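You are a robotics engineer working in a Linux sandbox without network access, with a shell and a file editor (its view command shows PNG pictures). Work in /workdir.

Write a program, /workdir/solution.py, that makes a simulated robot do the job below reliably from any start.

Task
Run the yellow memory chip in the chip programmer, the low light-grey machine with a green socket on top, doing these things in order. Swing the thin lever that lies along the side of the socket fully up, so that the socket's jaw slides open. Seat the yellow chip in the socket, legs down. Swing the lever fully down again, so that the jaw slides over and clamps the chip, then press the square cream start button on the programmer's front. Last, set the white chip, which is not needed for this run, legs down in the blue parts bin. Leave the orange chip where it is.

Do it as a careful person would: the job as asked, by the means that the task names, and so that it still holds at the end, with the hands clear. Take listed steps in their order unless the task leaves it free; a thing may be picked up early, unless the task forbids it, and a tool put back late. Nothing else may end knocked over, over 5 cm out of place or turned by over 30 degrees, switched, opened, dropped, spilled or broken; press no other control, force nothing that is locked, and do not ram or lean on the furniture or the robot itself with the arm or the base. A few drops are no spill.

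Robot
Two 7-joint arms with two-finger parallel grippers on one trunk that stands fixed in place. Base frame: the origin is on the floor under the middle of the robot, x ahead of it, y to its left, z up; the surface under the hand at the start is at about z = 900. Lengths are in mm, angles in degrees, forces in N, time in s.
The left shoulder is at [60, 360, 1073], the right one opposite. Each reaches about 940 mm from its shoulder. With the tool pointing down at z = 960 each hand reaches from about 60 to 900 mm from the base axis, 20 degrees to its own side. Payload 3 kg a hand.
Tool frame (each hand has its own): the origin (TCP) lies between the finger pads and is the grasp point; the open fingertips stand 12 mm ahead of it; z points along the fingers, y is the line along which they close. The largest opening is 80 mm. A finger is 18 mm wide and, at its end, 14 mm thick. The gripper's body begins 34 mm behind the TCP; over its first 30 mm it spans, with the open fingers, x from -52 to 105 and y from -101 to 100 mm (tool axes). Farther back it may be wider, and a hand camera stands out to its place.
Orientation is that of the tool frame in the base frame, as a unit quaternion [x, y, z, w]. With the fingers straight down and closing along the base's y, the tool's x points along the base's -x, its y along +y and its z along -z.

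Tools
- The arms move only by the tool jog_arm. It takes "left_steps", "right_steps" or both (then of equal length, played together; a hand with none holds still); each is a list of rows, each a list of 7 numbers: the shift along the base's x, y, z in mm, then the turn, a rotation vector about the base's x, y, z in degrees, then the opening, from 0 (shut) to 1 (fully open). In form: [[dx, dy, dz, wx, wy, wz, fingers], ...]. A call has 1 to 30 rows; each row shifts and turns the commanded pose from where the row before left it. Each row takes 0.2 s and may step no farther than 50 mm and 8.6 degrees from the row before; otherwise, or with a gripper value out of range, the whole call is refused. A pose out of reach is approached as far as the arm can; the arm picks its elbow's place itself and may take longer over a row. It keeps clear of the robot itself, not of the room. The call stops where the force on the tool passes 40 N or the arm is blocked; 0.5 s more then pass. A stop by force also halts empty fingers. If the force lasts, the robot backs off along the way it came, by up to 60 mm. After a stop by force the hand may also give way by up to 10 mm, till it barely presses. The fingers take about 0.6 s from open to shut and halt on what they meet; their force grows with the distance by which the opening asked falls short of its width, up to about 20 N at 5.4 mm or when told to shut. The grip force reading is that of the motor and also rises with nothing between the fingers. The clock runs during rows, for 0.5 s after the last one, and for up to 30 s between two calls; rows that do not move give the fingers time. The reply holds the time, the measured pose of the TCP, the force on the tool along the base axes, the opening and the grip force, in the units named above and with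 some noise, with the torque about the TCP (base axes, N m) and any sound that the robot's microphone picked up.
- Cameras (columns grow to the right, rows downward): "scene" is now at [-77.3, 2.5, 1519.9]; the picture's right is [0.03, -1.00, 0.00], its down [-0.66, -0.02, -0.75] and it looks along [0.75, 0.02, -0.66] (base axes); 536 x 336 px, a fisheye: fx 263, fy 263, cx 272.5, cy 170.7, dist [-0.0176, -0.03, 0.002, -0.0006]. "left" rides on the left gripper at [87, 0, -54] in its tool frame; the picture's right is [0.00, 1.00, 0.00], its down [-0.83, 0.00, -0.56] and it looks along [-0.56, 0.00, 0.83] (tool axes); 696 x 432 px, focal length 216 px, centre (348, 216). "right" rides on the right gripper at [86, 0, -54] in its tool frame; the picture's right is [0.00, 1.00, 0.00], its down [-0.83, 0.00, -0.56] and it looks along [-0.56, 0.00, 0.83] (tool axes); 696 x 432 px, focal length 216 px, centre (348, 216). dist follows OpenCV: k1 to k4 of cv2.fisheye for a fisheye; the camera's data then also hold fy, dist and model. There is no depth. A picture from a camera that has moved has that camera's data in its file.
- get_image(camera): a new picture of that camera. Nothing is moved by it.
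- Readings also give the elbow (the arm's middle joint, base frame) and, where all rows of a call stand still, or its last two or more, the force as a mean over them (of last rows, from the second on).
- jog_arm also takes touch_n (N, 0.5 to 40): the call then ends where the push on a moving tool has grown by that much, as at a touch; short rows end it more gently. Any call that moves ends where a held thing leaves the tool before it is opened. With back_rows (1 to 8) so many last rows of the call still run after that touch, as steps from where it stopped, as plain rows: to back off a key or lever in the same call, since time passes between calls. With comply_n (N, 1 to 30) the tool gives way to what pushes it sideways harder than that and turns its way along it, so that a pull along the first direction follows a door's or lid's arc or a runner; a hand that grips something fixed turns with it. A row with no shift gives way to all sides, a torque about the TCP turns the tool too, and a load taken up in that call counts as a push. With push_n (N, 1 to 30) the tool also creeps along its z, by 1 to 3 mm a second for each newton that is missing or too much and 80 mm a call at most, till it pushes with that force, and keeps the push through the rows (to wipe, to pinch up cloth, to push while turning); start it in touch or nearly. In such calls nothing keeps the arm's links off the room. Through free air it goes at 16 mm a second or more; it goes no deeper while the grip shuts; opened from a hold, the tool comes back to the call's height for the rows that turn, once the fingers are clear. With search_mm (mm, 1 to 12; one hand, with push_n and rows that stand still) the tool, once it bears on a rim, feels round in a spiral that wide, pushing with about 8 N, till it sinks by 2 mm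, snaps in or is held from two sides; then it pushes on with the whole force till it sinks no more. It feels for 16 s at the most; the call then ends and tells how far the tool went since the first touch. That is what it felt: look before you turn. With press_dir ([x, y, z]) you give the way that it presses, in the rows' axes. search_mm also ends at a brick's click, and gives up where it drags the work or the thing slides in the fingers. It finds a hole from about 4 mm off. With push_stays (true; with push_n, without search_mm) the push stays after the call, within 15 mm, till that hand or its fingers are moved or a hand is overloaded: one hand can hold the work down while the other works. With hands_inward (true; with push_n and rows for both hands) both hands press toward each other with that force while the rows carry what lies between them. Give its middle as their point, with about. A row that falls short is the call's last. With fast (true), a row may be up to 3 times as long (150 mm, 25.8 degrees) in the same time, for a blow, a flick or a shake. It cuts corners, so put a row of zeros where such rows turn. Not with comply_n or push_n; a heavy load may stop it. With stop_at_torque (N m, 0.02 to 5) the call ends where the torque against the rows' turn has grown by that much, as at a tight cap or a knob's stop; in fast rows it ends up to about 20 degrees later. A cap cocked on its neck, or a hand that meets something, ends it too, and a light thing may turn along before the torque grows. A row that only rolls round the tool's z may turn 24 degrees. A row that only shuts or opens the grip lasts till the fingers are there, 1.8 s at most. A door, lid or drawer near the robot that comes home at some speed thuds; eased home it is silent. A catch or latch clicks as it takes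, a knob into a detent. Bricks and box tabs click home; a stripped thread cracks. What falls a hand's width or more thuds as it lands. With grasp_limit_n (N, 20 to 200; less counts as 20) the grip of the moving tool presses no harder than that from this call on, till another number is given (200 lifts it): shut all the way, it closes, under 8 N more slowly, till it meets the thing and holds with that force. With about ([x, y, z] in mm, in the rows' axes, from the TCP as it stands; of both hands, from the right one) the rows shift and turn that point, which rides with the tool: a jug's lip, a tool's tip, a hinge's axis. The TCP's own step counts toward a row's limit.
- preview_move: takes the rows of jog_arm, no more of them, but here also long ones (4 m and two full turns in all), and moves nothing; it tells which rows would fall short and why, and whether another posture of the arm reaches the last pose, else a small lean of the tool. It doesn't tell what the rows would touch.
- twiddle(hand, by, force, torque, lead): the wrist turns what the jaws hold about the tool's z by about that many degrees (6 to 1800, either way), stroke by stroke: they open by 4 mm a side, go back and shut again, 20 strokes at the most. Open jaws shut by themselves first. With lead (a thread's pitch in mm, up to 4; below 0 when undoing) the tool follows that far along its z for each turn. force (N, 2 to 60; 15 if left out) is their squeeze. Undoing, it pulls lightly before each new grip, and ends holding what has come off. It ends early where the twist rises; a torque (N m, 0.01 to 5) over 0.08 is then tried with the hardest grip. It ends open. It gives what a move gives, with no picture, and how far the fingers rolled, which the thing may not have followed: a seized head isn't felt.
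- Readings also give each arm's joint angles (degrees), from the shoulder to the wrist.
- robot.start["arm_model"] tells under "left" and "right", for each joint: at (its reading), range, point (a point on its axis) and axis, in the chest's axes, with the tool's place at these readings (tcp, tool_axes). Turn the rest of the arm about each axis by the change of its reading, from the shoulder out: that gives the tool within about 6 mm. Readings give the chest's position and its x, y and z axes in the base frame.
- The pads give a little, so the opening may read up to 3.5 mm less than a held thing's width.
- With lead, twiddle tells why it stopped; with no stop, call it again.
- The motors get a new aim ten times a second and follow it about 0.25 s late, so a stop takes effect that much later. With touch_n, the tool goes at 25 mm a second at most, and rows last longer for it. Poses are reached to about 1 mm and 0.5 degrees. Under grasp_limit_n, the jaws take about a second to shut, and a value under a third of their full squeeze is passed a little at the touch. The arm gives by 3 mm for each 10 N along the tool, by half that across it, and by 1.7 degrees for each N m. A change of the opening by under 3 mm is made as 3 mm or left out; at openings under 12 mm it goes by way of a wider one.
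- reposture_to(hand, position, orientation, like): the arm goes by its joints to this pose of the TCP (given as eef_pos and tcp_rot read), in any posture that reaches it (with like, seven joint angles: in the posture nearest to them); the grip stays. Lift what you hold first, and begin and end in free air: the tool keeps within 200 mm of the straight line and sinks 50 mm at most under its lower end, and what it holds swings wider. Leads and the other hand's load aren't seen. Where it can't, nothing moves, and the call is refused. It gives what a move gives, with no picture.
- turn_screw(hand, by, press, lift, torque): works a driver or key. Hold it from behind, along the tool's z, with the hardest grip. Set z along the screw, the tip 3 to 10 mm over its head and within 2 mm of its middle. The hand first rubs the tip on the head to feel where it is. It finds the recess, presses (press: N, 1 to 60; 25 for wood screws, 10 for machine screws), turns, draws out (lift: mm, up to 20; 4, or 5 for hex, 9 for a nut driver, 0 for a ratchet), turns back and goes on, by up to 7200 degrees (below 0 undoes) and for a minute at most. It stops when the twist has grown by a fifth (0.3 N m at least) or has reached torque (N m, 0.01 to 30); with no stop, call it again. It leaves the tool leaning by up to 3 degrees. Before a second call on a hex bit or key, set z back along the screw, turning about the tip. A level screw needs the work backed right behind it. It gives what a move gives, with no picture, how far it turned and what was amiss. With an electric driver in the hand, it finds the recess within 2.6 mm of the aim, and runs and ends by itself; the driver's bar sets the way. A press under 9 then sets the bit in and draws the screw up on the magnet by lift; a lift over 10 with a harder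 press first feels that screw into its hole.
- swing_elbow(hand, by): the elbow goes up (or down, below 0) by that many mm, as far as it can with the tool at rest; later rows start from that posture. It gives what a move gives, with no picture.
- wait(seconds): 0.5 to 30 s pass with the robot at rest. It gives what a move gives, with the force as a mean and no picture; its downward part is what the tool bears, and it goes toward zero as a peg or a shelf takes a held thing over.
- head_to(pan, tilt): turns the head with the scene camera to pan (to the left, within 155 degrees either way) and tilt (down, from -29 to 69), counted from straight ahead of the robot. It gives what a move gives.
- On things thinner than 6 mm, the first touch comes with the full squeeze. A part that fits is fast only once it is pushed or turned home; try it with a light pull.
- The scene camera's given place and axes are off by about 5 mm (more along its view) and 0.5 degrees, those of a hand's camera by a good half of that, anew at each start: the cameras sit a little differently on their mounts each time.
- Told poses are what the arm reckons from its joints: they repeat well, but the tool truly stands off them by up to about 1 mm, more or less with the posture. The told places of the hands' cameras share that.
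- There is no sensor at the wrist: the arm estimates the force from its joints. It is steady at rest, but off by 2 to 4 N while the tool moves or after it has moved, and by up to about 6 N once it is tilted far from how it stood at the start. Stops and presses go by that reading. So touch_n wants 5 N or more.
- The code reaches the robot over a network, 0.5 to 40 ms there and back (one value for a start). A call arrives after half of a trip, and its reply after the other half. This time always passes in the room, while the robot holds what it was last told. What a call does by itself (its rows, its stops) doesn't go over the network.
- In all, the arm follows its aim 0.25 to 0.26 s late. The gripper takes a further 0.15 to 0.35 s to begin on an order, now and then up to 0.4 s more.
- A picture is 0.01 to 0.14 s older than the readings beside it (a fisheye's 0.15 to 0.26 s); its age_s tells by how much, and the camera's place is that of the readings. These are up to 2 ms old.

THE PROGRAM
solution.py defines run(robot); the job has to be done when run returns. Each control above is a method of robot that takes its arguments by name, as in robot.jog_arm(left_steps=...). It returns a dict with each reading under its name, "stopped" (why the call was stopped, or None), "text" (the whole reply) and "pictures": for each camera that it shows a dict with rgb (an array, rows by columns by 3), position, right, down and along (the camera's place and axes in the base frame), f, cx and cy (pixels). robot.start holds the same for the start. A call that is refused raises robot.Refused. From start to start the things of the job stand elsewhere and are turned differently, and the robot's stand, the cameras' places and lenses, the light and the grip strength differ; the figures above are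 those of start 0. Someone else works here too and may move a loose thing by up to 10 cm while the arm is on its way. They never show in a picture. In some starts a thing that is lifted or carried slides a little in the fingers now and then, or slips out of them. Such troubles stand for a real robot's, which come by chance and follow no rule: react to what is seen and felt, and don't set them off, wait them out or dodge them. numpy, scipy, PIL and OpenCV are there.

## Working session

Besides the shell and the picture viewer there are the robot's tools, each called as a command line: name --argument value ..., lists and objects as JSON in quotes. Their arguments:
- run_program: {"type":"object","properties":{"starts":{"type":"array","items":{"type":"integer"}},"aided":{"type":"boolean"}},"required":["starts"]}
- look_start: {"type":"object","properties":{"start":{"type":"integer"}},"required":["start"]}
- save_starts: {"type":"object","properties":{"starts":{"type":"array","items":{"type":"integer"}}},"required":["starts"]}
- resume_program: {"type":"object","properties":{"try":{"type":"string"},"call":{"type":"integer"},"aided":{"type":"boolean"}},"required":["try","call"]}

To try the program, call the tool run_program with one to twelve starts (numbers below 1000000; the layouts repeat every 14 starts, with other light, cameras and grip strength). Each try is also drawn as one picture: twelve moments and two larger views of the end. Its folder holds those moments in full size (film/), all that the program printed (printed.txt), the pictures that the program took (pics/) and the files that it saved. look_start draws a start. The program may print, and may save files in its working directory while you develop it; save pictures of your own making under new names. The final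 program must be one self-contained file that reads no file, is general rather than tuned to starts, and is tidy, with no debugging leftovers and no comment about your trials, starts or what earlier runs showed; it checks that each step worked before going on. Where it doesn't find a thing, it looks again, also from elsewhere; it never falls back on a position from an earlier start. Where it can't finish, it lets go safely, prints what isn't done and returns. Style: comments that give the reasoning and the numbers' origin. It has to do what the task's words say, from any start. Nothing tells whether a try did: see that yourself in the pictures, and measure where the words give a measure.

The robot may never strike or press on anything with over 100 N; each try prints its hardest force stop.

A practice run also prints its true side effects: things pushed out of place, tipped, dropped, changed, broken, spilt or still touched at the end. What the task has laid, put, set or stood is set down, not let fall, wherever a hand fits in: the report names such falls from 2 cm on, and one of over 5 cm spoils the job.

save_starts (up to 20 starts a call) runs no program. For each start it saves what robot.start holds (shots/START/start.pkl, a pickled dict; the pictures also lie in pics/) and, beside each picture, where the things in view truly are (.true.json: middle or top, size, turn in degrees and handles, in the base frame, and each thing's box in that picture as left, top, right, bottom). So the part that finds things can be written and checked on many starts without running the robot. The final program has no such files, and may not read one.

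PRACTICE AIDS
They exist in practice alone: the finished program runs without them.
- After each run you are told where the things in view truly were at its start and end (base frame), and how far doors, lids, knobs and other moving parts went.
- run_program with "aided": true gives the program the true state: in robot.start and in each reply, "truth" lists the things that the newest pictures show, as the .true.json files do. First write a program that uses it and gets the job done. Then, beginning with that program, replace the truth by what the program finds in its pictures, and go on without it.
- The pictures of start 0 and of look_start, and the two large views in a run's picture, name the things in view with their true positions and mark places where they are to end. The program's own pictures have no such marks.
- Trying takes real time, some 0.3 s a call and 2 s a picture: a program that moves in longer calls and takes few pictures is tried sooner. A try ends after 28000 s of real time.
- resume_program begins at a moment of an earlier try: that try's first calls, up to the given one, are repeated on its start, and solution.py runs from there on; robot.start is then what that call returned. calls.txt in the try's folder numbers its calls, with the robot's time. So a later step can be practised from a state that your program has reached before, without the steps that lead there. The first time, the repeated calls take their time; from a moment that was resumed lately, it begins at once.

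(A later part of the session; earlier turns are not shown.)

```bash
cd /workdir && cat src/p1.py && cat build.sh && cat src/dbg.py && cat sumlog.py && cat vv.py
```

```text
"""Runs the yellow memory chip in the chip programmer and puts the white one in the bin.

Every place comes from the hand camera: a template finds a thing roughly in a view
from above, and its edges are then fitted in a close picture. Units: mm, degrees, N.
"""
from collections import namedtuple
from itertools import product

import cv2
import numpy as np
from scipy.ndimage import map_coordinates
from scipy.optimize import least_squares
from scipy.spatial import ConvexHull
from scipy.spatial.transform import Rotation

TABLE = 900.0                   # the bench top, as the task gives it
UP = np.array([0.0, 0.0, 1.0])

# The sizes below are those of the parts themselves, measured in pictures of them.
# Chip frame: origin in the middle of its top, x toward the notch.
CHIP = np.array([37.0, 15.0, 9.3])
LABELS = ((-18.1, -4.4), (6.9, 17.1))   # two coloured labels; the short one is at the notch
LABEL_HALF_WIDTH = 6.1
# Socket frame: origin in the middle of the pocket at the height of its rim, x to the
# back, y to the left. The pocket is 20 x 38.6, the chip lies along y.
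RIM = TABLE + 69.0
SOCKET_HALF = (17.9, 27.3)
POCKET_HALF = (10.2, 19.3)
POCKET_DEPTH = 4.7
PIVOT = np.array([0.0, -41.3, 1.0])     # the lever's axis runs along y
KNOB_ARM, KNOB_RADIUS = 32.6, 5.2
LEVER_DOWN = 85.0                       # from upright toward the front
BUTTON = np.array([-77.0, -64.2, -36.0])  # middle of its face; it travels 3 mm
# Bin frame: origin in the middle of the rim, x along its length.
BIN_HALF = np.array([98.8, 74.1])
BIN_RIM, BIN_FLOOR = TABLE + 60.0, TABLE + 4.0


# ---------------------------------------------------------------- geometry

def turn(vector):
    """The rotation matrix of a rotation vector in degrees."""
    return Rotation.from_rotvec(np.array(vector, float), degrees=True).as_matrix()


def turn_vector(matrix):
    return Rotation.from_matrix(matrix).as_rotvec(degrees=True)


def wrap(angle):
    return (angle + 180.0) % 360.0 - 180.0


def bearing(vector):
    return np.degrees(np.arctan2(vector[1], vector[0]))


def box(xs, ys, zs):
    return np.array([[x, y, z] for x in xs for y in ys for z in zs], float)


class Pose:
    """A place and three axes (the columns of R)."""

    def __init__(self, p, R=np.eye(3)):
        self.p, self.R = np.array(p, float), R

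    def __matmul__(self, other):
        return Pose(self.at(other.p), self.R @ other.R)

    def at(self, points):
        return np.asarray(points, float) @ self.R.T + self.p

    def local(self, points):
        return (np.asarray(points, float) - self.p) @ self.R

    def inverse(self):
        return Pose(self.local(np.zeros(3)), self.R.T)

    def shifted(self, shift):
        return Pose(self.p + shift, self.R)

    def lifted_to(self, z):
        return Pose([self.p[0], self.p[1], z], self.R)

    @property
    def yaw(self):
        return bearing(self.R[:, 0])

    @property
    def tilt(self):
        return np.degrees(np.arccos(min(1.0, abs(self.R[2, 2]))))


def level(p, yaw):
    return Pose(p, turn(yaw * UP))


def fingers_down(p, heading=0.0, pitch=0.0, roll=0.0):
    """A tool pose whose camera looks toward heading; pitch swings the fingers that way."""
    lean = turn([0, -pitch, 0]) @ turn([roll, 0, 0])
    return Pose(p, turn(heading * UP) @ lean @ np.diag([-1.0, 1.0, -1.0]))


# ---------------------------------------------------------------- pictures

# The camera's nominal mount in the tool frame: columns are right, down, along.
MOUNT = Pose([86.3, 0.0, -53.7], turn([0, -34.13, 0]) @ turn([0, 0, 90]))


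class View:
    """A hand camera's picture with the camera's pose."""

    def __init__(self, picture, tool, opening, mount=MOUNT):
        self.rgb = picture["rgb"].astype(np.float32)
        self.f = picture["f"]
        self.centre = np.array([picture["cx"], picture["cy"]]) - 0.5   # to pixel middles
        self.tool, self.opening, self.camera = tool, opening, tool @ mount
        # The hand hides part of the picture: its body the last rows, and each finger
        # a pad with a slanted shank above it.
        self.clear = np.ones(self.rgb.shape[:2], np.uint8)
        self.clear[int(self.project(tool.at([22, 0, -33]))[1]):] = 0
        for side in (-1, 1):
            for ys, zs in (((-1, 15), (-8, 13)), ((7, 28), (-34, -7))):
                corners = box((-12, 12), side * (opening / 2 + np.array(ys)), zs)
                outline = self.project(tool.at(corners)).astype(np.int32)
                cv2.fillConvexPoly(self.clear, cv2.convexHull(outline), 0)

    def project(self, points):
        seen = self.camera.local(points)
        return seen[..., :2] / np.maximum(seen[..., 2:], 1e-3) * self.f + self.centre

    def sample(self, image, points):
        """The image's values at a 2-D array of points; 0 outside the picture."""
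        pixels = np.clip(self.project(points), -9, 9999).astype(np.float32)
        return cv2.remap(image, pixels[..., 0], pixels[..., 1], cv2.INTER_LINEAR)

    def on_plane(self, pixels, z):
        rays = np.column_stack([(pixels - self.centre) / self.f, np.ones(len(pixels))])
        rays = rays @ self.camera.R.T
        return self.camera.p + rays * (z - self.camera.p[2]) / np.minimum(rays[:, 2:], -0.05)

    def plane(self, z, step):
        """A grid over the part of a level plane that the picture shows in some detail."""
        rows, columns = self.clear.shape
        corners = self.on_plane(box((0, columns), (0, rows), [0])[:, :2], z)[:, :2]
        limit = min(3 * (self.camera.p[2] - z) + 40, 700)   # beyond, it is seen too flatly
        low = np.maximum(corners.min(0) - 40, self.camera.p[:2] - limit)
        high = np.minimum(corners.max(0) + 40, self.camera.p[:2] + limit)
        xs, ys = np.meshgrid(np.arange(low[0], high[0], step), np.arange(low[1], high[1], step))
        return np.stack([xs, ys, np.full_like(xs, z)], -1)

    def colour(self, pose, xs, ys):
        """The median colour over a grid of points in a pose's plane."""
        return np.median(self.sample(self.rgb, pose.at(box(xs, ys, [0]))[None])[0], axis=0)

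    @property
    def brightness(self):
        return self.rgb.mean(2)


Sighting = namedtuple("Sighting", "score pose")


def match_shape(view, image, z, shape, radius, step, least):
    """Level poses at height z where the image correlates with shape(x, y), the best first."""
    grid = view.plane(z, step)
    flat, clear = view.sample(image, grid), view.sample(view.clear, grid)
    half = int(radius / step)
    xs, ys = np.meshgrid(*[np.arange(-half, half + 1) * step] * 2)
    # The shapes look alike when turned half round. A round window serves every yaw.
    yaws = np.arange(0, 180, 10)
    disc = (np.hypot(xs, ys) <= half * step).astype(np.float32)
    mean, square = (cv2.filter2D(a, -1, disc / disc.sum()) for a in (flat, flat * flat))
    spread = np.sqrt(np.maximum(square - mean ** 2, 0) + 9)   # 3 grey levels of grain
    scores = []
    for yaw in yaws:
        c, s = np.cos(np.radians(yaw)), np.sin(np.radians(yaw))
        template = shape(c * xs + s * ys, c * ys - s * xs).astype(np.float32)
        template = cv2.GaussianBlur(template, (0, 0), 0.8)
        template = (template - template[disc > 0].mean()) * disc
        template /= np.linalg.norm(template) * np.sqrt(disc.sum())
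        scores.append(cv2.filter2D(flat, -1, template) / spread)
    best, which = np.max(scores, 0) * clear, np.argmax(scores, 0)
    peaks = (best > least) & (best == cv2.dilate(best, np.ones((half, half))))
    return [Sighting(best[i, j], level(grid[i, j], yaws[which[i, j]]))
            for i, j in sorted(zip(*np.nonzero(peaks)), key=lambda ij: -best[ij])]


def edge_points(lines):
    """Points every 1.2 mm along lines (from, to, direction of the brighter side)."""
    rows, owners = [], []
    for number, (start, end, brighter) in enumerate(lines):
        length = np.linalg.norm(np.subtract(end, start))
        along = np.subtract(end, start) / length
        for point in np.linspace(start, end, int(length / 1.2) + 2):
            rows.append([point, along, brighter])
            owners.append(number)
    return *np.array(rows, float).transpose(1, 0, 2), np.array(owners)


def fit_edges(view, image, pose, lines, doubt, reach):
    """Moves a pose until its edge lines lie on the image's edges.

    doubt: how far each of its three shifts and three turns may be off; reach: how many
    pixels that may be. Returns the pose and, for each line, the share of it that is seen.
    """
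    points, along, brighter, owners = edge_points(lines)
    image = cv2.GaussianBlur(image, (0, 0), 0.5)

    def moved(x):
        return pose @ Pose(x[:3] * doubt[:3], turn(x[3:6] * doubt[3:]))

    def rise(pixels, normals):
        ahead, behind = (map_coordinates(image, (pixels + d * normals).T[::-1], order=3,
                                         mode="nearest").T for d in (0.5, -0.5))
        return ahead - behind

    # Splines are slow to set up, so only the part of the picture around the thing is kept.
    pixels = view.project(pose.at(points))
    corner = np.clip(pixels.min(0) - reach - 12, 0, np.array(image.shape[::-1]) - 4).astype(int)
    far = np.maximum(pixels.max(0) + reach + 12, corner + 4).astype(int)
    image = image[corner[1]:far[1], corner[0]:far[0]]

    x = np.zeros(7)   # the last number is the blur's swelling of bright areas, in 0.15 px
    for count, width in enumerate((3.0, 2.0, 1.25, 1.25)):
        now = moved(x)
        pixels, ahead, aside = (view.project(now.at(points + 0.5 * d))
                                for d in (0, along, brighter))
        normals = (ahead - pixels)[:, ::-1] * [-1, 1]
        normals /= np.linalg.norm(normals, axis=1, keepdims=True) + 1e-9
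        normals *= np.sign(((aside - pixels) * normals).sum(1, keepdims=True))
        shown = view.sample(np.ones_like(view.clear), now.at(points)[None])[0] > 0
        if count == 0:
            # One shift for all points first, so that none latches on to a neighbouring edge.
            shifts = box(*[np.arange(-reach, reach + 1)] * 2, [0])[:, None, :2]
            gain = np.clip(rise(pixels + shifts - corner, normals), -25, 25).sum(1)
            pixels = pixels + shifts[gain.argmax()]
        offsets = np.arange(-width - 0.25, width + 0.3, 0.25)
        profile = rise(pixels + offsets[:, None, None] * normals - corner, normals)
        top = profile[1:-1].argmax(0) + 1
        low, peak, high = (profile[top + k, np.arange(len(top))] for k in (-1, 0, 1))
        found = shown & (peak >= np.maximum(low, high)) & (peak > 5)
        offset = offsets[top] + 0.125 * (low - high) / np.minimum(low - 2 * peak + high, -1e-6)
        targets = pixels + offset[:, None] * normals

        def misses(x):
            gap = ((view.project(moved(x).at(points)) - targets) * normals).sum(1)
            return gap[found] - 0.15 * x[6]

        # Neighbouring points err alike, so each counts as good to 0.5 px only. The log
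        # lets stray points go.
        def cost(x):
            miss, scale = misses(x), 0.35 * width
            return np.r_[np.sign(miss) * scale * np.sqrt(np.log1p((miss / scale) ** 2)) / 0.5, x]

        x = least_squares(cost, x).x
    seen = np.bincount(owners[found], np.abs(misses(x)) < 0.6, len(lines))
    return moved(x), seen / np.bincount(owners)


def true_mount(view):
    """The camera's real place on the hand, from where it sees the open fingers; or None."""
    lines = []
    for side in (-1, 1):
        # Where the dark pad meets the bright shank, on the pad's front and on its top.
        y, out = side * view.opening / 2, [0, side, 0]
        lines += [([10.5, y + side * 8.08, -4.5], [10.5, y + side * 7.91, 7], out),
                  ([8, y + side * 6.95, -6.7], [-8, y + side * 6.95, -6.7], out)]
    lines = [(MOUNT.local(a), MOUNT.local(b), np.dot(out, MOUNT.R)) for a, b, out in lines]
    # The mount is off by about 3 mm and 0.3 degrees. An error along the view changes the
    # fingers' spacing in the picture, so the fit begins at several depths.
    fits = [fit_edges(view, view.brightness, view.tool @ MOUNT @ Pose([0, 0, depth]), lines,
                      [2.5, 2.5, 5.0, 0.25, 0.25, 0.25], reach=22) for depth in range(-20, 21, 2)]
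    seen, shares = max(fits, key=lambda fit: fit[1].mean())
    return MOUNT @ seen.inverse() @ view.tool @ MOUNT if shares.min() > 0.5 else None


# ---------------------------------------------------------------- finding things

def label_image(view, colour):
    """An image in which labels of this colour are bright."""
    if colour == "yellow":
        return view.rgb[..., :2].mean(2) - view.rgb[..., 2]
    return view.rgb.min(2)


def has_colour(view, chip, colour):
    """Whether both labels have the colour. Yellow's hue is near 48 degrees, orange's near 20."""
    for x in (-11.5, 11.5):
        rgb = view.colour(chip, x + np.arange(-3, 4), np.arange(-4, 5))
        hue, saturation, _ = cv2.cvtColor(rgb[None, None], cv2.COLOR_RGB2HSV)[0, 0]
        if not (34 < hue < 70 and saturation > 0.4 if colour == "yellow" else saturation < 0.25):
            return False
    return True


def spot_chips(view, colour, floor):
    """Rough poses of whatever looks like an upright chip of this colour."""
    image = label_image(view, colour)
    # Only what stands out from its surroundings counts; 41 px is wider than a label.
    around = cv2.medianBlur(np.clip(image, 0, 255).astype(np.uint8), 41)
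    image = np.maximum(image - around, 0)

    def labels(x, y):
        return (abs(abs(x) - 11.6) < 6) & (abs(y) < LABEL_HALF_WIDTH)

    def two_patches(chip):
        """Lettering and bright strips lack two like patches with a dark gap between."""
        rows = chip.at(box(np.arange(-15, 16), np.arange(-5, 6), [0])).reshape(31, 11, 3)
        along = view.sample(image, rows).mean(1)
        dimmer, brighter = sorted((along[:8].mean(), along[-8:].mean()))
        return dimmer > max(20, 0.55 * brighter) and along[10:21].min() < 0.55 * dimmer

    return [seen for seen in match_shape(view, image, floor + CHIP[2], labels, 31, 1.25, 0.72)
            if two_patches(seen.pose) and has_colour(view, seen.pose, colour)]


def fit_chip(view, colour, chip, doubt, reach):
    h, lines = LABEL_HALF_WIDTH, []
    for a, b in LABELS:
        lines += [([a, -5, 0], [a, 5, 0], [1, 0, 0]), ([b, -5, 0], [b, 5, 0], [-1, 0, 0]),
                  ([a + 1.5, h, 0], [b - 1.5, h, 0], [0, -1, 0]),
                  ([a + 1.5, -h, 0], [b - 1.5, -h, 0], [0, 1, 0])]
    return fit_edges(view, label_image(view, colour), chip, lines, doubt, reach)


def measure_chip(view, colour, floor, askew=False):
    """The exact pose of the upright chip in a close view, or None."""
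    doubt = [5, 5, 3, 5, 5, 10] if askew else [5, 5, 0.3, 0, 0, 10]
    for _, rough in spot_chips(view, colour, floor)[:3]:
        # The labels' unequal lengths fit only with the notch at the right end.
        fits = [fit_chip(view, colour, rough @ level(np.zeros(3), half_turn), doubt, 3)
                for half_turn in (0, 180)]
        chip, shares = max(fits, key=lambda fit: fit[1].mean())
        if shares.mean() > 0.7:
            return chip
    return None


def spot_sockets(view):
    """Rough poses of green blocks on a bright lid, with their front toward the robot."""
    def block(x, y):
        return (abs(x) < SOCKET_HALF[0] + 1) & (abs(y) < SOCKET_HALF[1] + 4)

    green, sockets = np.clip(view.rgb[..., 1] - view.rgb[..., 0], 0, 40), []
    for score, socket in match_shape(view, green, RIM - 1, block, 48, 2.0, 0.6):
        r, g, b = view.colour(socket, np.arange(-14, 15, 2), np.arange(-22, 23, 2))
        lid = view.colour(socket, (-36, -30, 30, 36), np.arange(-30, 31, 5))
        if r < 0.75 * g and b < 1.05 * g and lid.min() > max(1.15 * g, 0.72 * lid.max()):
            away = socket.R[:2, 0] @ socket.p[:2] > 0
            # The green patch includes the lever's bearing, 9 mm wide, on the right.
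            socket = socket @ level(UP, 0 if away else 180) @ Pose([0, 4.5, 0])
            sockets.append(Sighting(score, socket))
    return sockets


def fit_socket(view, socket, reach):
    """Fits the socket's outline against the lid. None if a wall is not where it should be."""
    (a, b), foot = SOCKET_HALF, -4.25
    # A far wall ends against the lid at its top, a near wall at its foot. Walls that are
    # seen almost edge-on are left out.
    eye, walls = socket.local(view.camera.p), []
    for side in (-1, 1):
        if not -4 < side * eye[0] - a < 25:
            z = foot * (side * eye[0] > a)
            walls.append(([side * a, 2 - b, z], [side * a, b - 2, z], [side, 0, 0]))
    z = foot * (eye[1] > b)
    walls.append(([2 - a, b, z], [a - 2, b, z], [0, 1, 0]))
    # On the right the lever's bearing leaves only the corners free.
    z = foot * (eye[1] < -b)
    corners = [([x, -b, z], [x + 2.5, -b, z], [0, -1, 0]) for x in (1.5 - a, a - 4)]
    # In its darkest colour channel a yellow chip is as dark as the socket, unlike the lid.
    socket, shares = fit_edges(view, view.rgb.min(2), socket, walls + corners,
                               [5, 5, 0.4, 0, 0, 8], reach)
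    return socket if shares[:len(walls)].min() > 0.55 else None


def measure_socket(view, last_seen=None):
    """The exact pose of the socket in a close view, or None."""
    socket = last_seen and fit_socket(view, last_seen, 3)
    for _, rough in [] if socket else spot_sockets(view)[:2]:
        socket = socket or fit_socket(view, rough, 12)
    return socket and fit_socket(view, socket, 1)


def knob_place(angle):
    """The lever's knob in the socket frame, angle degrees from upright."""
    return PIVOT + turn([0, -angle, 0]) @ (KNOB_ARM * UP)


def lever_angle(view, socket):
    """Where on its arc the black knob is, seen from the front; None if it is not seen."""
    lid = view.colour(socket.shifted(-5 * UP), (-40, -30), np.arange(-20, 21, 5)).max()
    # The knob has a sixth of the lid's brightness; the socket's shaded walls have more
    # than twice that, and are green.
    shade = view.rgb.max(2) + 2 * np.abs(view.rgb[..., 1] - view.rgb[..., 0])
    dark = (shade < 0.5 * lid).astype(np.uint8) * view.clear
    dark = cv2.morphologyEx(dark, cv2.MORPH_OPEN, np.ones((5, 5)))   # without the thin rod
    _, _, stats, middles = cv2.connectedComponentsWithStats(dark)
    angles = np.arange(-12, 98, 0.25)
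    arc = socket.at([knob_place(angle) for angle in angles])
    for area, middle in zip(stats[:, cv2.CC_STAT_AREA], middles):
        gaps = np.linalg.norm(view.project(arc) - middle, axis=1)
        scale = view.f / view.camera.local(arc[gaps.argmin()])[2]   # pixels to a mm
        # The knob is 10.5 mm thick and 12 mm long: it shows about 130 square mm.
        if gaps.min() < 3 * scale and 70 < area / scale ** 2 < 230:
            return angles[gaps.argmin()]
    return None


def find_bin(view):
    """The bin's pose, from the outline of a deep blue patch; None if none has its shape."""
    r, g, b = np.moveaxis(cv2.GaussianBlur(view.rgb, (0, 0), 0.8), 2, 0)
    # The bin is a purer blue than the bench or the machine beside the programmer.
    blue = ((b > 1.5 * g) & (b > 1.6 * r) & (b > g + 10)).astype(np.uint8)
    blue = cv2.morphologyEx(blue, cv2.MORPH_OPEN, np.ones((3, 3)))
    inner = cv2.erode(view.clear, np.ones((7, 7)), borderValue=0)
    corners = box(*np.outer(BIN_HALF, (-1, 1)), (0, TABLE - BIN_RIM))
    best, best_share = None, 0.0
    for outline in cv2.findContours(blue, cv2.RETR_EXTERNAL, cv2.CHAIN_APPROX_NONE)[0]:
        hull = cv2.convexHull(outline)
        # The bin's outline is convex: dents, and the picture's own borders, are not its edges.
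        pixels = np.array([(x, y) for x, y in outline[::2, 0].tolist() if inner[y, x]
                           and cv2.pointPolygonTest(hull, (x, y), True) < 2.5], float)
        if len(pixels) < 40:
            continue
        middle = view.on_plane(hull[:, 0].astype(float), BIN_RIM)
        middle = (middle.min(0) + middle.max(0)) / 2

        def drawn(x):
            return ConvexHull(view.project(level([x[0], x[1], BIN_RIM], x[2]).at(corners)))

        def misses(x):
            sides = drawn(x).equations
            return (pixels @ sides[:, :2].T + sides[:, 2]).max(1) + 0.5

        if np.linalg.norm(middle - view.camera.p) > 800:
            continue
        for yaw in (0, 45, 90, 135):
            x = least_squares(misses, [*middle[:2], yaw], loss="soft_l1", max_nfev=40).x
            # The share of the drawn outline (its "area" in 2-D) that the patch's edge follows.
            close = np.abs(misses(x)) < 2
            share = 2.2 * close.sum() / drawn(x).area
            if close.mean() > 0.7 and share > max(best_share, 0.5):
                best, best_share = level([x[0], x[1], BIN_RIM], x[2]), share
    return best
#!/bin/bash
# build.sh [dbg]
cd /workdir; cat src/p1.py src/p2.py > solution.py; [ -n "$1" ] && cat src/dbg.py >> solution.py; python -m py_compile solution.py && echo built


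# ======== development only
import pickle as _pk, traceback as _tb, sys as _sys, time as _time
np.set_printoptions(precision=1, suppress=True, linewidth=200)
_S = dict(n=0, job=None, f=None)
def _log(*a):
    if _S['f'] is None: _S['f'] = open('log.txt', 'w')
    print(*a, file=_S['f'], flush=True)
def _who():
    return '<'.join(f.name for f in _tb.extract_stack()[-3::-1][:5] if f.name not in ('go', 'move', 'feel', 'w', 'run', '_run', '<module>', '_move', '_look'))[:40]
def _fmt(x):
    if isinstance(x, Pose): return '%s yaw %.1f tilt %.1f' % (x.p, x.yaw, x.tilt)
    if isinstance(x, (tuple, list)): return '(' + ', '.join(map(_fmt, x)) + ')'
    if isinstance(x, np.ndarray): return np.array2string(x, precision=2)
    if isinstance(x, View): return 'view'
    return str(x)
_mv = Arm.move
def _move(self, *t, **k):
    try: ok = _mv(self, *t, **k)
    except Dropped: _log('  m DROPPED', _who(), 'j7 stopped dropped at', self.pose.p, self.reply['stopped'], [l for l in self.reply['text'].split('\n') if 'heard' in l]); raise
    r = self.reply; P = self.pose; j = _S['job']
    loc = j.socket.local(P.p) if j and j.socket and np.linalg.norm(P.p - j.socket.p) < 160 else P.p
    heard = [l for l in r['text'].split('\n') if 'heard' in l or 'reach' in l or 'left the' in l]
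    _log('  m t%.1f' % r['time'], _who(), loc, 'err', P.p - t[-1].p, '%.1f' % np.linalg.norm(turn_vector(P.R @ t[-1].R.T)), 'F', np.array(r[self.side + '_ft_force']), 'w', self.width, 'j7 %.0f/%.0f' % (r[self.side + '_joint angles'][6], self.wrist_angle(P)), 'J%.0f,%.0f,%.0f' % tuple(r[self.side + '_joint angles'][:3]), (r['stopped'] or '')[:90], [h[:110] for h in heard] or '')
    return ok
Arm.move = _move
def _look(self):
    self.reply = self.robot.wait(seconds=0.5); self.check_load(); r = self.robot.get_image(camera=self.side); v = self.view(r['pictures'][self.side])
    _S['n'] += 1; n = 'v%02d' % _S['n']
    _pk.dump(dict(picture=r['pictures'][self.side], tool=(v.tool.p, v.tool.R), opening=v.opening, mount=((self.mount or MOUNT).p, (self.mount or MOUNT).R), truth=r.get('truth'), who=_who()), open(n + '.pkl', 'wb'))
    _log(n, _who())
    for t in r.get('truth') or []:
        if t['name'] == 'socket lever': _log('      T lever', t['now'])
        if t['name'] in ('boot memory chip', 'blank memory chip') and np.linalg.norm(t['centre'] - v.tool.p) < 300: _log('      T', t['name'][:5], t['centre'], t['yaw'], t['tilt'], t['foot_top_z'], 'in tool', v.tool.local(t['centre']))
        if t['name'] in ('chip socket', 'parts bin') and np.linalg.norm(t['top'] - v.tool.p) < 250: _log('      T', t['name'], t['top'], t['yaw'])
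    return v
Arm.look = _look
def _spy(owner, name):
    f = owner[name] if isinstance(owner, dict) else getattr(owner, name)
    def w(*a, **k):
        r = f(*a, **k); _log('    >', name, _fmt(r)); return r
    if isinstance(owner, dict): owner[name] = w
    else: setattr(owner, name, w)
for _n in ('measure_socket', 'measure_chip', 'lever_angle', 'find_bin'): _spy(globals(), _n)
for _n in ('measure_held', 'is_seated', 'take', 'insert', 'set_down', 'grasp_for', 'place_in_bin'):
    if hasattr(Job, _n): _spy(Job, _n)
_re = Arm.raise_elbow
def _raise(self):
    r = self.reply; _re(self)
    if r is not self.reply: _log('  swing', np.array(r['right_joint angles']), '->', np.array(self.reply['right_joint angles']), 'err', self.pose.p - self.aim.p, 't', r['time'], self.reply['time'], self.reply['stopped'])
Arm.raise_elbow = _raise
_ji = Job.__init__
def _init(self, robot):
    _S['job'] = None; _ji(self, robot); _S['job'] = self
Job.__init__ = _init
_pb = Job.press_button
def _press(self):
    _pb(self); self.arm.opening = 80.0
    self.arm.go(self.socket @ fingers_down([-130, 0, 68])); self.arm.look()
Job.press_button = _press
_run = run
def run(robot):
    _S.update(n=0, job=None, f=None)
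    try: _run(robot)
    except Exception: _log(_tb.format_exc()); raise
    _log('END cpu %.0f' % _time.process_time())
import sys,glob,re
for r in sys.argv[1:]:
  for d in sorted(glob.glob(f'runs/{r}_*')):
    L=open(d+'/log.txt').read().split('\n'); out=[]; lev=None
    for l in L:
        if 'T lever' in l: lev=l.split()[-1]
        if '> lever_angle' in l: out.append('L%s/%s'%(l.split()[-1],lev))
        for k,t in(('measure_held','H'),('is_seated','C'),('take','T')):
            if '> '+k in l: out.append(t+re.sub(r'\s+',' ',l.split(k)[1]).replace('yaw ','y').replace('tilt ','t').replace('[ ','['))
        if re.search('> (measure_socket|measure_chip|insert|set_down|grasp_for) (None|False)',l): out.append(l.strip()[2:])
        if l.startswith('  m') and ('stopped' in l or 'heard' in l or 'reach' in l):
            who=l.split()[2].split('<')[0]
            if not (who in('push_lever_down','push_lever_up','set_down','insert','press_button') and ('as much as was asked' in l or 'click' in l)): out.append('!'+who+':'+l.split('j7')[1][8:90])
        if l.startswith('  swing'): out.append('sw')
        if l.startswith('Traceback'): out.append('CRASH')
    print(d[5:],' '.join(out),open(d+'/printed.txt').read().strip()[-200:])
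import sys,pickle
sys.path.insert(0,'src')
from p1 import *
np.set_printoptions(precision=1,suppress=True,linewidth=200)
def load(f):
    d=pickle.load(open(f,'rb')); v=View(d['picture'],Pose(*d['tool']),d['opening'],Pose(*d['mount'])); v.truth={t['name']:t for t in d['truth'] or []}; v.who=d['who']; return v
if __name__=='__main__':
    # vv.py cols scale crop(0/1) run:n,n ...
    cols,sc,crop=int(sys.argv[1]),float(sys.argv[2]),int(sys.argv[3]); ims=[]
    import glob
    for a in sys.argv[4:]:
        r,ns=a.split(':')
        for n in ns.split(','):
            v=load(glob.glob(f'runs/{r}*/v{int(n):02d}.pkl')[0]); im=v.rgb[::-1,::-1,::-1].astype(np.uint8)
            if crop: im=im[40:300,198:498]
            im=cv2.resize(im,None,fx=sc,fy=sc,interpolation=cv2.INTER_CUBIC); cv2.putText(im,f'{r} {n}',(5,20),0,.6,(0,255,255),2); ims.append(im)
    while len(ims)%cols: ims.append(ims[0]*0)
    cv2.imwrite('pics/v.png',np.vstack([np.hstack(ims[i:i+cols]) for i in range(0,len(ims),cols)]))
```

```bash
cd /workdir && sed -n 325,432p src/p2.py
```

```text
            view = self.look_at_socket(fingers_down([-5, aside, 68]))
            angle = lever_angle(view, self.socket)
            if angle is not None:
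                return angle
        raise Trouble("the lever was not seen")

    def swing_lever(self, start, end):
        """Takes the knob between the fingertips and leads it along its arc."""
        arm = self.arm

        def at_knob(angle):
            # The tool stands 6.5 mm over the knob, so that the fingertips miss the lid.
            return self.socket @ fingers_down(knob_place(angle) + 6.5 * UP)

        arm.opening = 26.0
        arm.go(at_knob(start).lifted_to(RIM + 68))
        arm.go(at_knob(start).shifted(14 * UP))
        if not arm.feel(at_knob(start), step=3.0, force=8.0):
            arm.grip(0.0)
            if arm.width > KNOB_RADIUS:
                angles = np.linspace(start, end, int(abs(end - start) / 5) + 2)[1:]
                arm.move(*map(at_knob, angles))
            arm.grip(26.0)
        arm.rise_to(RIM + 68)

    def push_lever_up(self, angle, force):
        """The knob rolls in the grip and lags; shut fingers push it the last degrees."""
        arm = self.arm

        def before_knob(angle, gap):
            return self.socket @ fingers_down(knob_place(angle) + [-14.2 - gap, 0, 10])

        arm.opening = 0.0
        arm.go(before_knob(angle, 5).lifted_to(RIM + 68))
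        arm.go(before_knob(angle, 5))
        arm.feel(before_knob(0, -1.5), force=force)
        arm.go(before_knob(0, 6))
        arm.rise_to(RIM + 68)

    def push_lever_down(self, angle, force):
        """Shut fingers press the knob the last degrees, where a grip would meet the lid."""
        arm = self.arm

        def over_knob(angle, gap):
            return self.socket @ fingers_down(knob_place(angle) + (FINGERTIP + KNOB_RADIUS + gap) * UP)

        arm.opening = 0.0
        arm.go(over_knob(angle, 5).lifted_to(RIM + 68))
        arm.go(over_knob(angle, 5))
        arm.feel(over_knob(LEVER_DOWN, -2.5), force=force)
        arm.rise_to(RIM + 68)

    def set_lever(self, up):
        goal = 0.0 if up else LEVER_DOWN
        angle, force = self.read_lever(), 6.0
        for _ in range(5):
            if abs(angle - goal) > 18:
                self.swing_lever(angle, 0.0 if up else LEVER_DOWN - 5)
                angle = self.read_lever()
            if abs(angle - goal) <= 18:
                (self.push_lever_up if up else self.push_lever_down)(angle, force)
                angle, force = self.read_lever(), force + 4
                # The knob's picture tells its angle to about 2 degrees.
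                if abs(angle - goal) < 4:
                    return
        raise Trouble("the lever did not go fully " + ("up" if up else "down"))

    def press_button(self):
        arm = self.arm

        def pressing(depth):
            # Pitched 25 degrees, the shut fingers lead with an edge and the hand's body
            # stays over the lid.
            return self.socket @ fingers_down(BUTTON + [depth, 0, 0], 0, 25) @ Pose([9, 0, -FINGERTIP])

        arm.opening = 0.0
        arm.go(pressing(-25).lifted_to(RIM + 68))
        arm.go(pressing(-25))
        arm.go(pressing(-5))
        clicked = False
        for depth, force in ((4.5, 8.0), (6.5, 15.0), (9.0, 25.0)):
            arm.feel(pressing(depth), force=force)
            clicked = "click" in arm.reply["text"]
            if clicked:
                break
        arm.go(pressing(-25))
        arm.rise_to(RIM + 68)
        if not clicked:
            raise Trouble("the start button did not click")

    # ------------------------------------------------------------ handling chips

    def in_bin(self, point):
        return self.bin is not None and np.all(np.abs(self.bin.local(point)[:2]) < BIN_HALF - 5)

    def clearance(self, tool, opening):
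        """The hand's distance at this pose from the bin's walls and the programmer."""
        points = tool.at(hand_points(opening))
        gaps = [gap_to_box(points, self.socket @ CASE, CASE_HALF)]
        for wall, half in BIN_WALLS if self.bin else []:
            gaps.append(gap_to_box(points, self.bin @ wall, half))
        return min(gaps)

    def measure_chip(self, view, colour, rough):
        if rough.p[2] > LID:
            return measure_chip(view, colour, LID, askew=True)
        return measure_chip(view, colour, BIN_FLOOR if self.in_bin(rough.p) else TABLE)
```

```bash
cd /workdir && ls runs | tail -30; d=$(ls -d runs/015_*18*); echo $d; grep -n "press_button" $d/log.txt | tail -1; tail -n 90 $d/log.txt | cut -c1-220
```

```text
010_start11
010_start12
010_start13
010_start3
010_start4
010_start5
010_start6
010_start7
011_start10
011_start11
011_start6
011_start7
012_start0
012_start3
012_start4
013_start0
013_start1
013_start2
013_start3
014_start0
015_start14
015_start15
015_start16
015_start17
015_start18
015_start19
015_start20
015_start24
015_start25
015_start39
runs/015_start18
146:  m t128.1 rise_to<press_button<_press [-114.5  -64.1   67.6] err [ 0.5 -0.4  0.1] 0.3 F [ 0.2 -0.5  1.2] w 0.0 j7 26/19 J18,8,-44  
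    > measure_socket [ 743.2 -671.7  969.5] yaw -45.1 tilt 0.0
    > lever_angle 83.75
  m t121.8 press_button<_press [-115.2  -64.    66.9] err [ 0.1  0.2 -0.6] 0.5 F [-0.9  1.3  1.6] w 0.0 j7 26/19 J18,8,-44  
  m t122.9 press_button<_press [-115.3  -64.3  -29.3] err [-0.2 -0.  -0.4] 0.4 F [0.6 0.7 1.2] w 0.0 j7 19/19 J10,19,-36  
  m t123.6 press_button<_press [-95.1 -63.7 -29.1] err [ 0.4  0.2 -0.2] 0.2 F [ 0.9  0.  -0.1] w 0.0 j7 16/18 J7,22,-33  
  m t126.1 press_button<_press [-86.5 -63.  -28.7] err [0.3 1.4 0.2] 0.1 F [-4.7  3.6  0.8] w 0.0 j7 16/18 J6,23,-32  ['heard: click']
  m t126.8 press_button<_press [-114.6  -64.1  -28.8] err [ 0.5 -0.3  0.1] 0.4 F [ 1.1 -2.2  0.1] w 0.0 j7 19/19 J10,19,-36  
  m t128.1 rise_to<press_button<_press [-114.5  -64.1   67.6] err [ 0.5 -0.4  0.1] 0.3 F [ 0.2 -0.5  1.2] w 0.0 j7 26/19 J18,8,-44  
  m t129.4 _press [-128.6    0.1   67.2] err [ 1.1 -0.9 -0.8] 0.3 F [ 1.2  0.3 -0.9] w 80.0 j7 16/25 J14,20,-38  
v18 _press
      T lever 84.9
      T boot  [742.0, -670.0, 969.0] -135.0 0 [964.0, 973.0] in tool [-125.8   -0.1   68.4]
      T chip socket [743.0, -672.0, 964.0] -135.0
  m t131.5 travel<look_from<overview<find [ 652.1 -580.6 1129.4] err [ 0.7 -0.9 -0.6] 0.3 F [ 1.  -0.3 -0.5] w 80.0 j7 18/25 J14,16,-39  
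  m t134.1 travel<look_from<overview<find [ 598.  -138.6 1129.4] err [ 0.4 -1.3 -0.6] 0.3 F [0.7 0.1 0.6] w 80.0 j7 -1/-0 J36,4,-14  
v19 look_from<overview<find<find_bin<bin_whi
      T blank [651.0, 38.0, 905.0] 8.0 0 [900.0, 909.0] in tool [-115.9  142.1  224.6]
      T parts bin [595.0, -138.0, 904.0] -88.0
    > find_bin [ 595.3 -139.6  960. ] yaw 91.3 tilt 0.0
    > find_bin [ 595.3 -139.6  960. ] yaw 91.3 tilt 0.0
  m t142.6 travel<look_from<overview<find [ 641.4   29.5 1129.3] err [ 0.2 -0.6 -0.7] 0.1 F [ 1.3 -2.2  1. ] w 80.0 j7 -3/-0 J42,28,-12  
v20 look_from<overview<find<find_chip<bin_wh
      T blank [651.0, 38.0, 905.0] 8.0 0 [900.0, 909.0] in tool [-12.5   1.3 224.3]
    > find_bin None
  m t145.6 travel<look_from<measure<find [ 653.3   37.  1038.6] err [ 0.7 -0.6 -0.7] 0.3 F [ 0.4 -0.2  1.9] w 80.0 j7 -3/-0 J42,32,-11  
v21 look_from<measure<find<find_chip<bin_whi
      T blank [651.0, 38.0, 905.0] 8.0 0 [900.0, 909.0] in tool [  1.7   1.5 133.8]
      T parts bin [595.0, -138.0, 904.0] -88.0
    > find_bin None
    > measure_chip [652.3  37.6 909.3] yaw 8.0 tilt 0.0
    > grasp_for [652.1  39.3 914.7] yaw -82.0 tilt 8.0
  m t150.0 travel<take<bin_white [652.8  38.5 979.7] err [ 0.7 -0.8 -0.3] 0.5 F [-0.5  0.7  1.7] w 80.0 j7 -61/-64 J38,37,-4  
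v22 take<bin_white
      T blank [651.0, 38.0, 905.0] 8.0 0 [900.0, 909.0] in tool [-9.8  1.8 74.5]
      T parts bin [595.0, -138.0, 904.0] -88.0
    > find_bin None
    > measure_chip [651.9  38.1 909.3] yaw 7.8 tilt 0.0
  m t152.6 take<bin_white [653.3  39.7 980. ] err [ 1.7 -0.   0. ] 0.3 F [-0.5  0.2  1.3] w 49.0 j7 -61/-64 J38,37,-4  
  m t155.5 take<bin_white [653.4  39.3 922.4] err [ 1.8 -0.4 -0.2] 0.2 F [-1.1  1.4  2.3] w 49.0 j7 -60/-64 J38,41,-4  
  m t157.1 take<bin_white [650.5  39.9 914.5] err [ 0.6 -0.3 -0.3] 0.2 F [-0.7  2.6  2.2] w 49.0 j7 -60/-64 J38,41,-4  
  m t158.7 grip<take<bin_white [650.6  39.9 914.6] err [ 0.7 -0.3 -0.2] 0.2 F [-0.7  2.6  2.3] w 36.3 j7 -60/-64 J38,41,-4  
  m t160.2 take<bin_white [ 650.9   39.4 1009.1] err [ 1.  -0.8 -0.9] 0.3 F [-0.1 -0.3 -1.6] w 36.3 j7 -61/-64 J38,36,-3  
    > take True
    > place_in_bin [ 594.7 -114.6  913.3] yaw 1.3 tilt 0.0
  m t162.0 lower_into_bin<bin_white [ 595.7 -113.4 1039.2] err [ 1.  -0.8 -0.8] 0.5 F [1.3 0.6 0.9] w 36.3 j7 -62/-67 J32,10,-6  
v23 lower_into_bin<bin_white
      T blank [595.0, -116.0, 1029.0] 2.0 0 [1024.0, 1034.0] in tool [ 1.1  0.8 10.4]
      T parts bin [595.0, -138.0, 904.0] -88.0
    > find_bin [ 596.7 -133.6  960. ] yaw 91.2 tilt 0.0
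    > place_in_bin [ 596.2 -108.6  913.3] yaw 1.2 tilt 0.0
  m t163.9 set_down<lower_into_bin<bin_white [ 597.2 -107.6 1039.2] err [ 1.1 -0.9 -0.8] 0.4 F [ 0.5 -0.3  1.1] w 36.3 j7 -62/-66 J32,11,-6  
  m t169.0 set_down<lower_into_bin<bin_white [ 596.7 -107.2  927.9] err [ 0.6 -0.5  0.3] 0.5 F [1.6 1.4 5.4] w 36.3 j7 -61/-66 J34,19,-8  
  m t169.8 set_down<lower_into_bin<bin_white [ 596.2 -107.2  928.4] err [ 0.1 -0.5 12.8] 0.6 F [0.5 1.3 0.9] w 36.3 j7 -61/-66 J34,19,-8 stopped in row 2 (right hand): the force on the tool changed by as much as was aske
  m t170.7 rise_to<set_down<lower_into_bin [ 597.2 -107.5 1010.1] err [ 1.  -0.3  0.1] 0.6 F [-0.3 -1.1  0.4] w 36.3 j7 -61/-66 J34,13,-7  
    > set_down False
    > place_in_bin [ 596.2 -108.6  913.3] yaw 1.2 tilt 0.0
  m t171.7 lower_into_bin<bin_white [ 597.2 -106.4 1039.4] err [ 1.1  0.3 -0.6] 0.4 F [-0.1  0.   1.4] w 36.3 j7 -61/-66 J34,12,-7  
v24 lower_into_bin<bin_white
      T blank [597.0, -109.0, 1029.0] 1.0 0 [1024.0, 1034.0] in tool [ 1.1  0.2 10.4]
      T parts bin [596.0, -138.0, 904.0] -88.0
    > find_bin [ 596.8 -127.7  960. ] yaw 91.3 tilt 0.0
    > place_in_bin [ 596.2 -102.7  913.3] yaw 1.3 tilt 0.0
  m t173.6 set_down<lower_into_bin<bin_white [ 597.1 -101.3 1039.3] err [ 0.9 -0.6 -0.7] 0.4 F [ 0.1 -0.8  2.7] w 36.3 j7 -61/-65 J34,12,-7  
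  m t179.0 set_down<lower_into_bin<bin_white [ 596.7 -100.   928.3] err [0.5 0.7 0.7] 0.5 F [-0.6  0.5 -0.5] w 36.3 j7 -59/-65 J33,20,-6 stopped in row 23 (right hand): the force on the tool changed by as much as was ask
  m t179.9 rise_to<set_down<lower_into_bin [ 597.3 -100.8 1010.8] err [ 0.6 -0.8  0.8] 0.1 F [-0.7  1.2 -0.9] w 36.3 j7 -60/-65 J33,14,-5  
    > set_down False
    > place_in_bin [ 596.2 -102.7  913.3] yaw 1.3 tilt 0.0
  m t180.9 lower_into_bin<bin_white [ 596.7 -101.5 1039.9] err [ 0.5 -0.8 -0.1] 0.3 F [ 2.3  1.  -1.4] w 36.3 j7 -61/-65 J32,12,-5  
v25 lower_into_bin<bin_white
      T blank [596.0, -104.0, 1029.0] 1.0 0 [1025.0, 1034.0] in tool [ 1.1  0.7 11. ]
      T parts bin [596.0, -138.0, 904.0] -89.0
    > find_bin [ 596.8 -122.3  960. ] yaw 91.2 tilt 0.0
    > place_in_bin [596.3 -97.3 913.3] yaw 1.2 tilt 0.0
  m t182.8 set_down<lower_into_bin<bin_white [ 596.1  -96.5 1039.5] err [-0.1 -1.2 -0.5] 0.2 F [ 1.9 -0.1 -0.3] w 36.3 j7 -60/-65 J33,12,-5  
  m t187.9 set_down<lower_into_bin<bin_white [596.8 -96.2 928.1] err [ 0.6 -0.9  0.5] 0.4 F [ 1.8 -0.3  4.6] w 36.3 j7 -59/-65 J32,20,-4  
  m t188.6 set_down<lower_into_bin<bin_white [596.6 -96.3 927.9] err [ 0.4 -1.  12.3] 0.2 F [ 1.4 -0.6  1.9] w 36.3 j7 -59/-65 J32,20,-4 stopped in row 1 (right hand): the force on the tool changed by as much as was aske
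  m t189.5 rise_to<set_down<lower_into_bin [ 596.2  -96.2 1010.4] err [-0.4  0.1  0.4] 0.2 F [-0.2  0.4  1.1] w 36.3 j7 -60/-65 J31,14,-4  
    > set_down False
    > place_in_bin [596.3 -97.3 913.3] yaw 1.2 tilt 0.0
  m t190.5 lower_into_bin<bin_white [ 595.7  -95.5 1040.3] err [-0.5 -0.2  0.3] 0.4 F [ 1.4 -0.6 -1.2] w 36.3 j7 -60/-65 J31,12,-3  
v26 lower_into_bin<bin_white
      T blank [595.0, -98.0, 1030.0] 2.0 0 [1025.0, 1035.0] in tool [ 1.1  0.7 10.2]
      T parts bin [596.0, -138.0, 904.0] -89.0
    > find_bin [ 597.7 -140.6  960. ] yaw 91.2 tilt 0.0
    > place_in_bin [ 597.2 -115.6  913.3] yaw 1.2 tilt 0.0
  m t192.4 set_down<lower_into_bin<bin_white [ 596.5 -113.5 1040. ] err [-0.6  0.2  0. ] 0.4 F [0.  0.5 0. ] w 36.3 j7 -62/-67 J30,11,-4  
  m t197.9 set_down<lower_into_bin<bin_white [ 597.2 -113.7  928. ] err [ 0.1 -0.   0.4] 0.4 F [ 1.4 -0.4  2.5] w 36.3 j7 -60/-67 J29,19,-3 stopped in row 23 (right hand): the force on the tool changed by as much as was 
  m t198.8 rise_to<set_down<lower_into_bin [ 596.6 -113.9 1009.9] err [-0.6 -0.2 -0.1] 0.2 F [ 2.   0.2 -0.5] w 36.3 j7 -61/-67 J29,12,-3  
    > set_down False
END cpu 25
```

```bash
cd /workdir && d=runs/015_start19; grep -n -E "insert|measure_held|T boot|take" $d/log.txt | cut -c1-230 | head -50
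```

```text
49:      T boot  [354.0, -283.0, 905.0] -135.0 0 [900.0, 909.0] in tool [ -0.7   2.5 225.2]
53:      T boot  [354.0, -283.0, 905.0] -135.0 0 [900.0, 909.0] in tool [  0.8  -0.9 134.3]
57:  m t51.7 travel<take<seat_yellow [ 354.1 -281.3  979.9] err [ 0.   1.6 -0.1] 0.3 F [3.  0.8 0.2] w 79.9 j7 -45/-30 J-6,-41,24  
58:v08 take<seat_yellow
59:      T boot  [354.0, -283.0, 905.0] -135.0 0 [900.0, 909.0] in tool [ 1.4 -1.1 74.9]
62:  m t55.4 take<seat_yellow [ 352.7 -280.6  979.9] err [-1.   2.  -0.1] 0.2 F [2.5 0.4 0.3] w 27.4 j7 -45/-29 J-6,-41,24  
63:  m t58.4 take<seat_yellow [ 352.6 -281.2  923.1] err [-1.1  1.4 -0.2] 0.2 F [ 1.6 -0.5  0.4] w 27.4 j7 -46/-30 J-7,-31,28  
64:  m t59.7 take<seat_yellow [ 353.8 -282.3  915.5] err [-1.   1.7 -0.1] 0.2 F [1.3 1.3 0.1] w 27.4 j7 -46/-30 J-7,-30,29  
65:  m t60.8 grip<take<seat_yellow [ 353.9 -282.3  915.7] err [-0.9  1.7  0.1] 0.2 F [1.4 1.2 0. ] w 14.4 j7 -46/-30 J-7,-30,29  
66:  m t62.4 take<seat_yellow [ 353.9 -282.5 1010.3] err [-0.9  1.5  0.3] 0.2 F [3.1 0.7 1.1] w 14.4 j7 -45/-30 J-7,-45,23  
68:    > take True
69:  m t66.1 insert<seat_yellow [ 587.5 -514.9 1011.1] err [-0.8  0.7  1.1] 0.1 F [2.1 0.8 1.1] w 14.4 j7 -61/-61 J-20,4,3  
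70:  m t68.2 insert<seat_yellow [-1.9 -0.1 63.6] err [-1.7  1.  -0. ] 0.1 F [1.9 0.6 0.1] w 14.4 j7 -69/-69 J-25,41,0  
71:  m t68.9 travel<look_at_socket<insert [-2.1 -0.1 63.1] err [-1.8  1.1 -0.5] 0.1 F [2.4 0.7 0. ] w 14.4 j7 -69/-69 J-25,41,0  
72:v09 look_at_socket<insert<seat_yellow
74:      T boot  [741.0, -671.0, 1020.0] -135.0 0 [1016.0, 1025.0] in tool [ 0.9  0.  11.4]
77:    > measure_held [0.7 0.2 5.7] yaw 0.2 tilt 0.5
78:  m t71.0 insert<seat_yellow [-0.6  0.4 26.7] err [-0.8  0.3  2.3] 0.3 F [1.4 0.  1.3] w 14.4 j7 -66/-69 J-21,44,-2  
79:  m t73.1 <genexpr><insert<seat_yellow [-1.   1.  16.3] err [-1.4  1.4 -0.3] 0.2 F [1.4 0.  0.2] w 14.4 j7 -66/-70 J-21,45,-2  
80:  m t74.0 <genexpr><insert<seat_yellow [ 0.   1.6 15.4] err [-0.9  2.1  0.2] 0.2 F [ 1.6 -0.3  0.4] w 14.4 j7 -66/-70 J-21,45,-2  
81:  m t75.2 insert<seat_yellow [ 0.5  2.2 15.3] err [-1.9  0.7  0.6] 0.2 F [ 0.2 -1.7  2.6] w 14.4 j7 -66/-70 J-21,45,-2  
82:  m t76.7 insert<seat_yellow [ 0.7  0.5 13.9] err [-2.1 -0.2  2. ] 0.6 F [-0.5 -3.3  5.3] w 14.4 j7 -69/-69 J-25,42,0  
83:  m t78.2 insert<seat_yellow [ 0.4  0.6 13.9] err [-2.2  0.   6.7] 0.5 F [-0.3 -2.6  2.2] w 14.4 j7 -69/-69 J-25,42,0 stopped in row 5 (right hand): the force on the tool changed by as much as was asked; the  
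84:  m t79.1 rise_to<insert<seat_yellow [ 0.1  3.1 68.9] err [1.5 2.  0.1] 0.4 F [ 2.1  0.  -0.3] w 14.4 j7 -69/-69 J-25,41,1  
85:    > insert False
86:  m t79.8 travel<look_at_socket<insert [-0.1  2.8 62.7] err [ 1.3  1.7 -0.4] 0.5 F [2.8 0.  0.7] w 14.4 j7 -69/-69 J-25,41,1  
87:v10 look_at_socket<insert<seat_yellow
89:      T boot  [745.0, -669.0, 1018.0] -135.0 3 [1013.0, 1024.0] in tool [ 0.1  0.6 13.2]
92:    > measure_held [1.9 0.2 6.6] yaw 0.3 tilt 0.9
93:  m t82.8 insert<seat_yellow [ 0.4  3.  24.1] err [ 0.7  0.4 -1. ] 0.5 F [ 2.   0.1 -0.7] w 14.4 j7 -66/-69 J-21,46,-2  
94:  m t85.1 <genexpr><insert<seat_yellow [-0.3  2.8 20.8] err [0.9 1.2 0.2] 0.5 F [2.1 0.1 0.3] w 14.4 j7 -66/-69 J-21,46,-2  
95:  m t86.8 <genexpr><insert<seat_yellow [ 0.1  2.8 15.3] err [ 1.3  1.6 -0.1] 0.5 F [2.2 0.1 0.8] w 14.4 j7 -66/-69 J-21,46,-2  
96:  m t88.0 insert<seat_yellow [ 0.3  2.9 15.4] err [-0.3 -0.2 -0.2] 0.4 F [-0.7 -2.1  1. ] w 14.4 j7 -66/-69 J-21,47,-2  
97:  m t89.5 insert<seat_yellow [ 0.9  2.6 13.8] err [ 0.2 -0.8  0.1] 0.3 F [-0.7 -3.4  0.3] w 14.4 j7 -68/-69 J-25,44,1  
98:  m t90.7 insert<seat_yellow [ 0.9  2.6 13.9] err [ 0.2 -0.8  4.9] 0.2 F [-0.1 -1.9  0.3] w 14.4 j7 -68/-69 J-25,44,1 stopped in row 3 (right hand): the force on the tool changed by as much as was asked; the  
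99:  m t91.8 grip<insert<seat_yellow [ 0.3  6.  13.9] err [2.  2.8 0. ] 0.5 F [1.7 1.2 0. ] w 25.4 j7 -69/-69 J-25,44,1  
100:  m t92.7 rise_to<insert<seat_yellow [-0.3  4.9 69.1] err [0.8 2.5 0.3] 0.5 F [ 1.4 -0.2  0.2] w 25.4 j7 -69/-69 J-25,42,1  
101:    > insert True
105:      T boot  [746.0, -670.0, 969.0] -136.0 0 [964.0, 973.0] in tool [ 0.6 -2.2 67.4]
112:      T boot  [746.0, -670.0, 969.0] -136.0 0 [964.0, 973.0] in tool [-7.4 17.2 66.9]
126:      T boot  [744.0, -667.0, 969.0] -135.0 0 [964.0, 973.0] in tool [-3.1 18.1 67.2]
137:      T boot  [744.0, -667.0, 969.0] -135.0 0 [964.0, 973.0] in tool [-2.3 20.7 67.6]
150:      T boot  [744.0, -668.0, 969.0] -135.0 0 [964.0, 973.0] in tool [-128.2   -0.3   67.8]
170:  m t150.8 travel<take<bin_white [648.4  28.9 979.7] err [ 0.1  0.6 -0.3] 0.1 F [1.9 0.6 0.5] w 79.9 j7 -46/-55 J20,36,18  
171:v19 take<bin_white
176:  m t153.5 take<bin_white [648.4  28.8 980.1] err [0.1 0.1 0.1] 0.2 F [2.1 0.4 0.6] w 49.0 j7 -46/-55 J20,36,18  
177:  m t156.4 take<bin_white [649.   29.1 922.5] err [0.7 0.4 0.3] 0.2 F [ 0.1 -0.2  0.4] w 49.0 j7 -45/-55 J20,39,18  
178:  m t157.9 take<bin_white [648.6  28.4 913.8] err [ 1.   0.2 -0.2] 0.2 F [1.3 0.9 0.6] w 49.0 j7 -45/-55 J20,40,17  
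179:  m t159.6 grip<take<bin_white [648.6  28.5 913.9] err [ 1.   0.3 -0.1] 0.2 F [1.3 1.  0.5] w 36.0 j7 -45/-55 J20,40,17  
180:  m t161.1 take<bin_white [ 648.2   28.2 1009.3] err [ 0.6 -0.  -0.7] 0.2 F [1.5 0.3 0.7] w 36.0 j7 -47/-55 J20,34,19  
```

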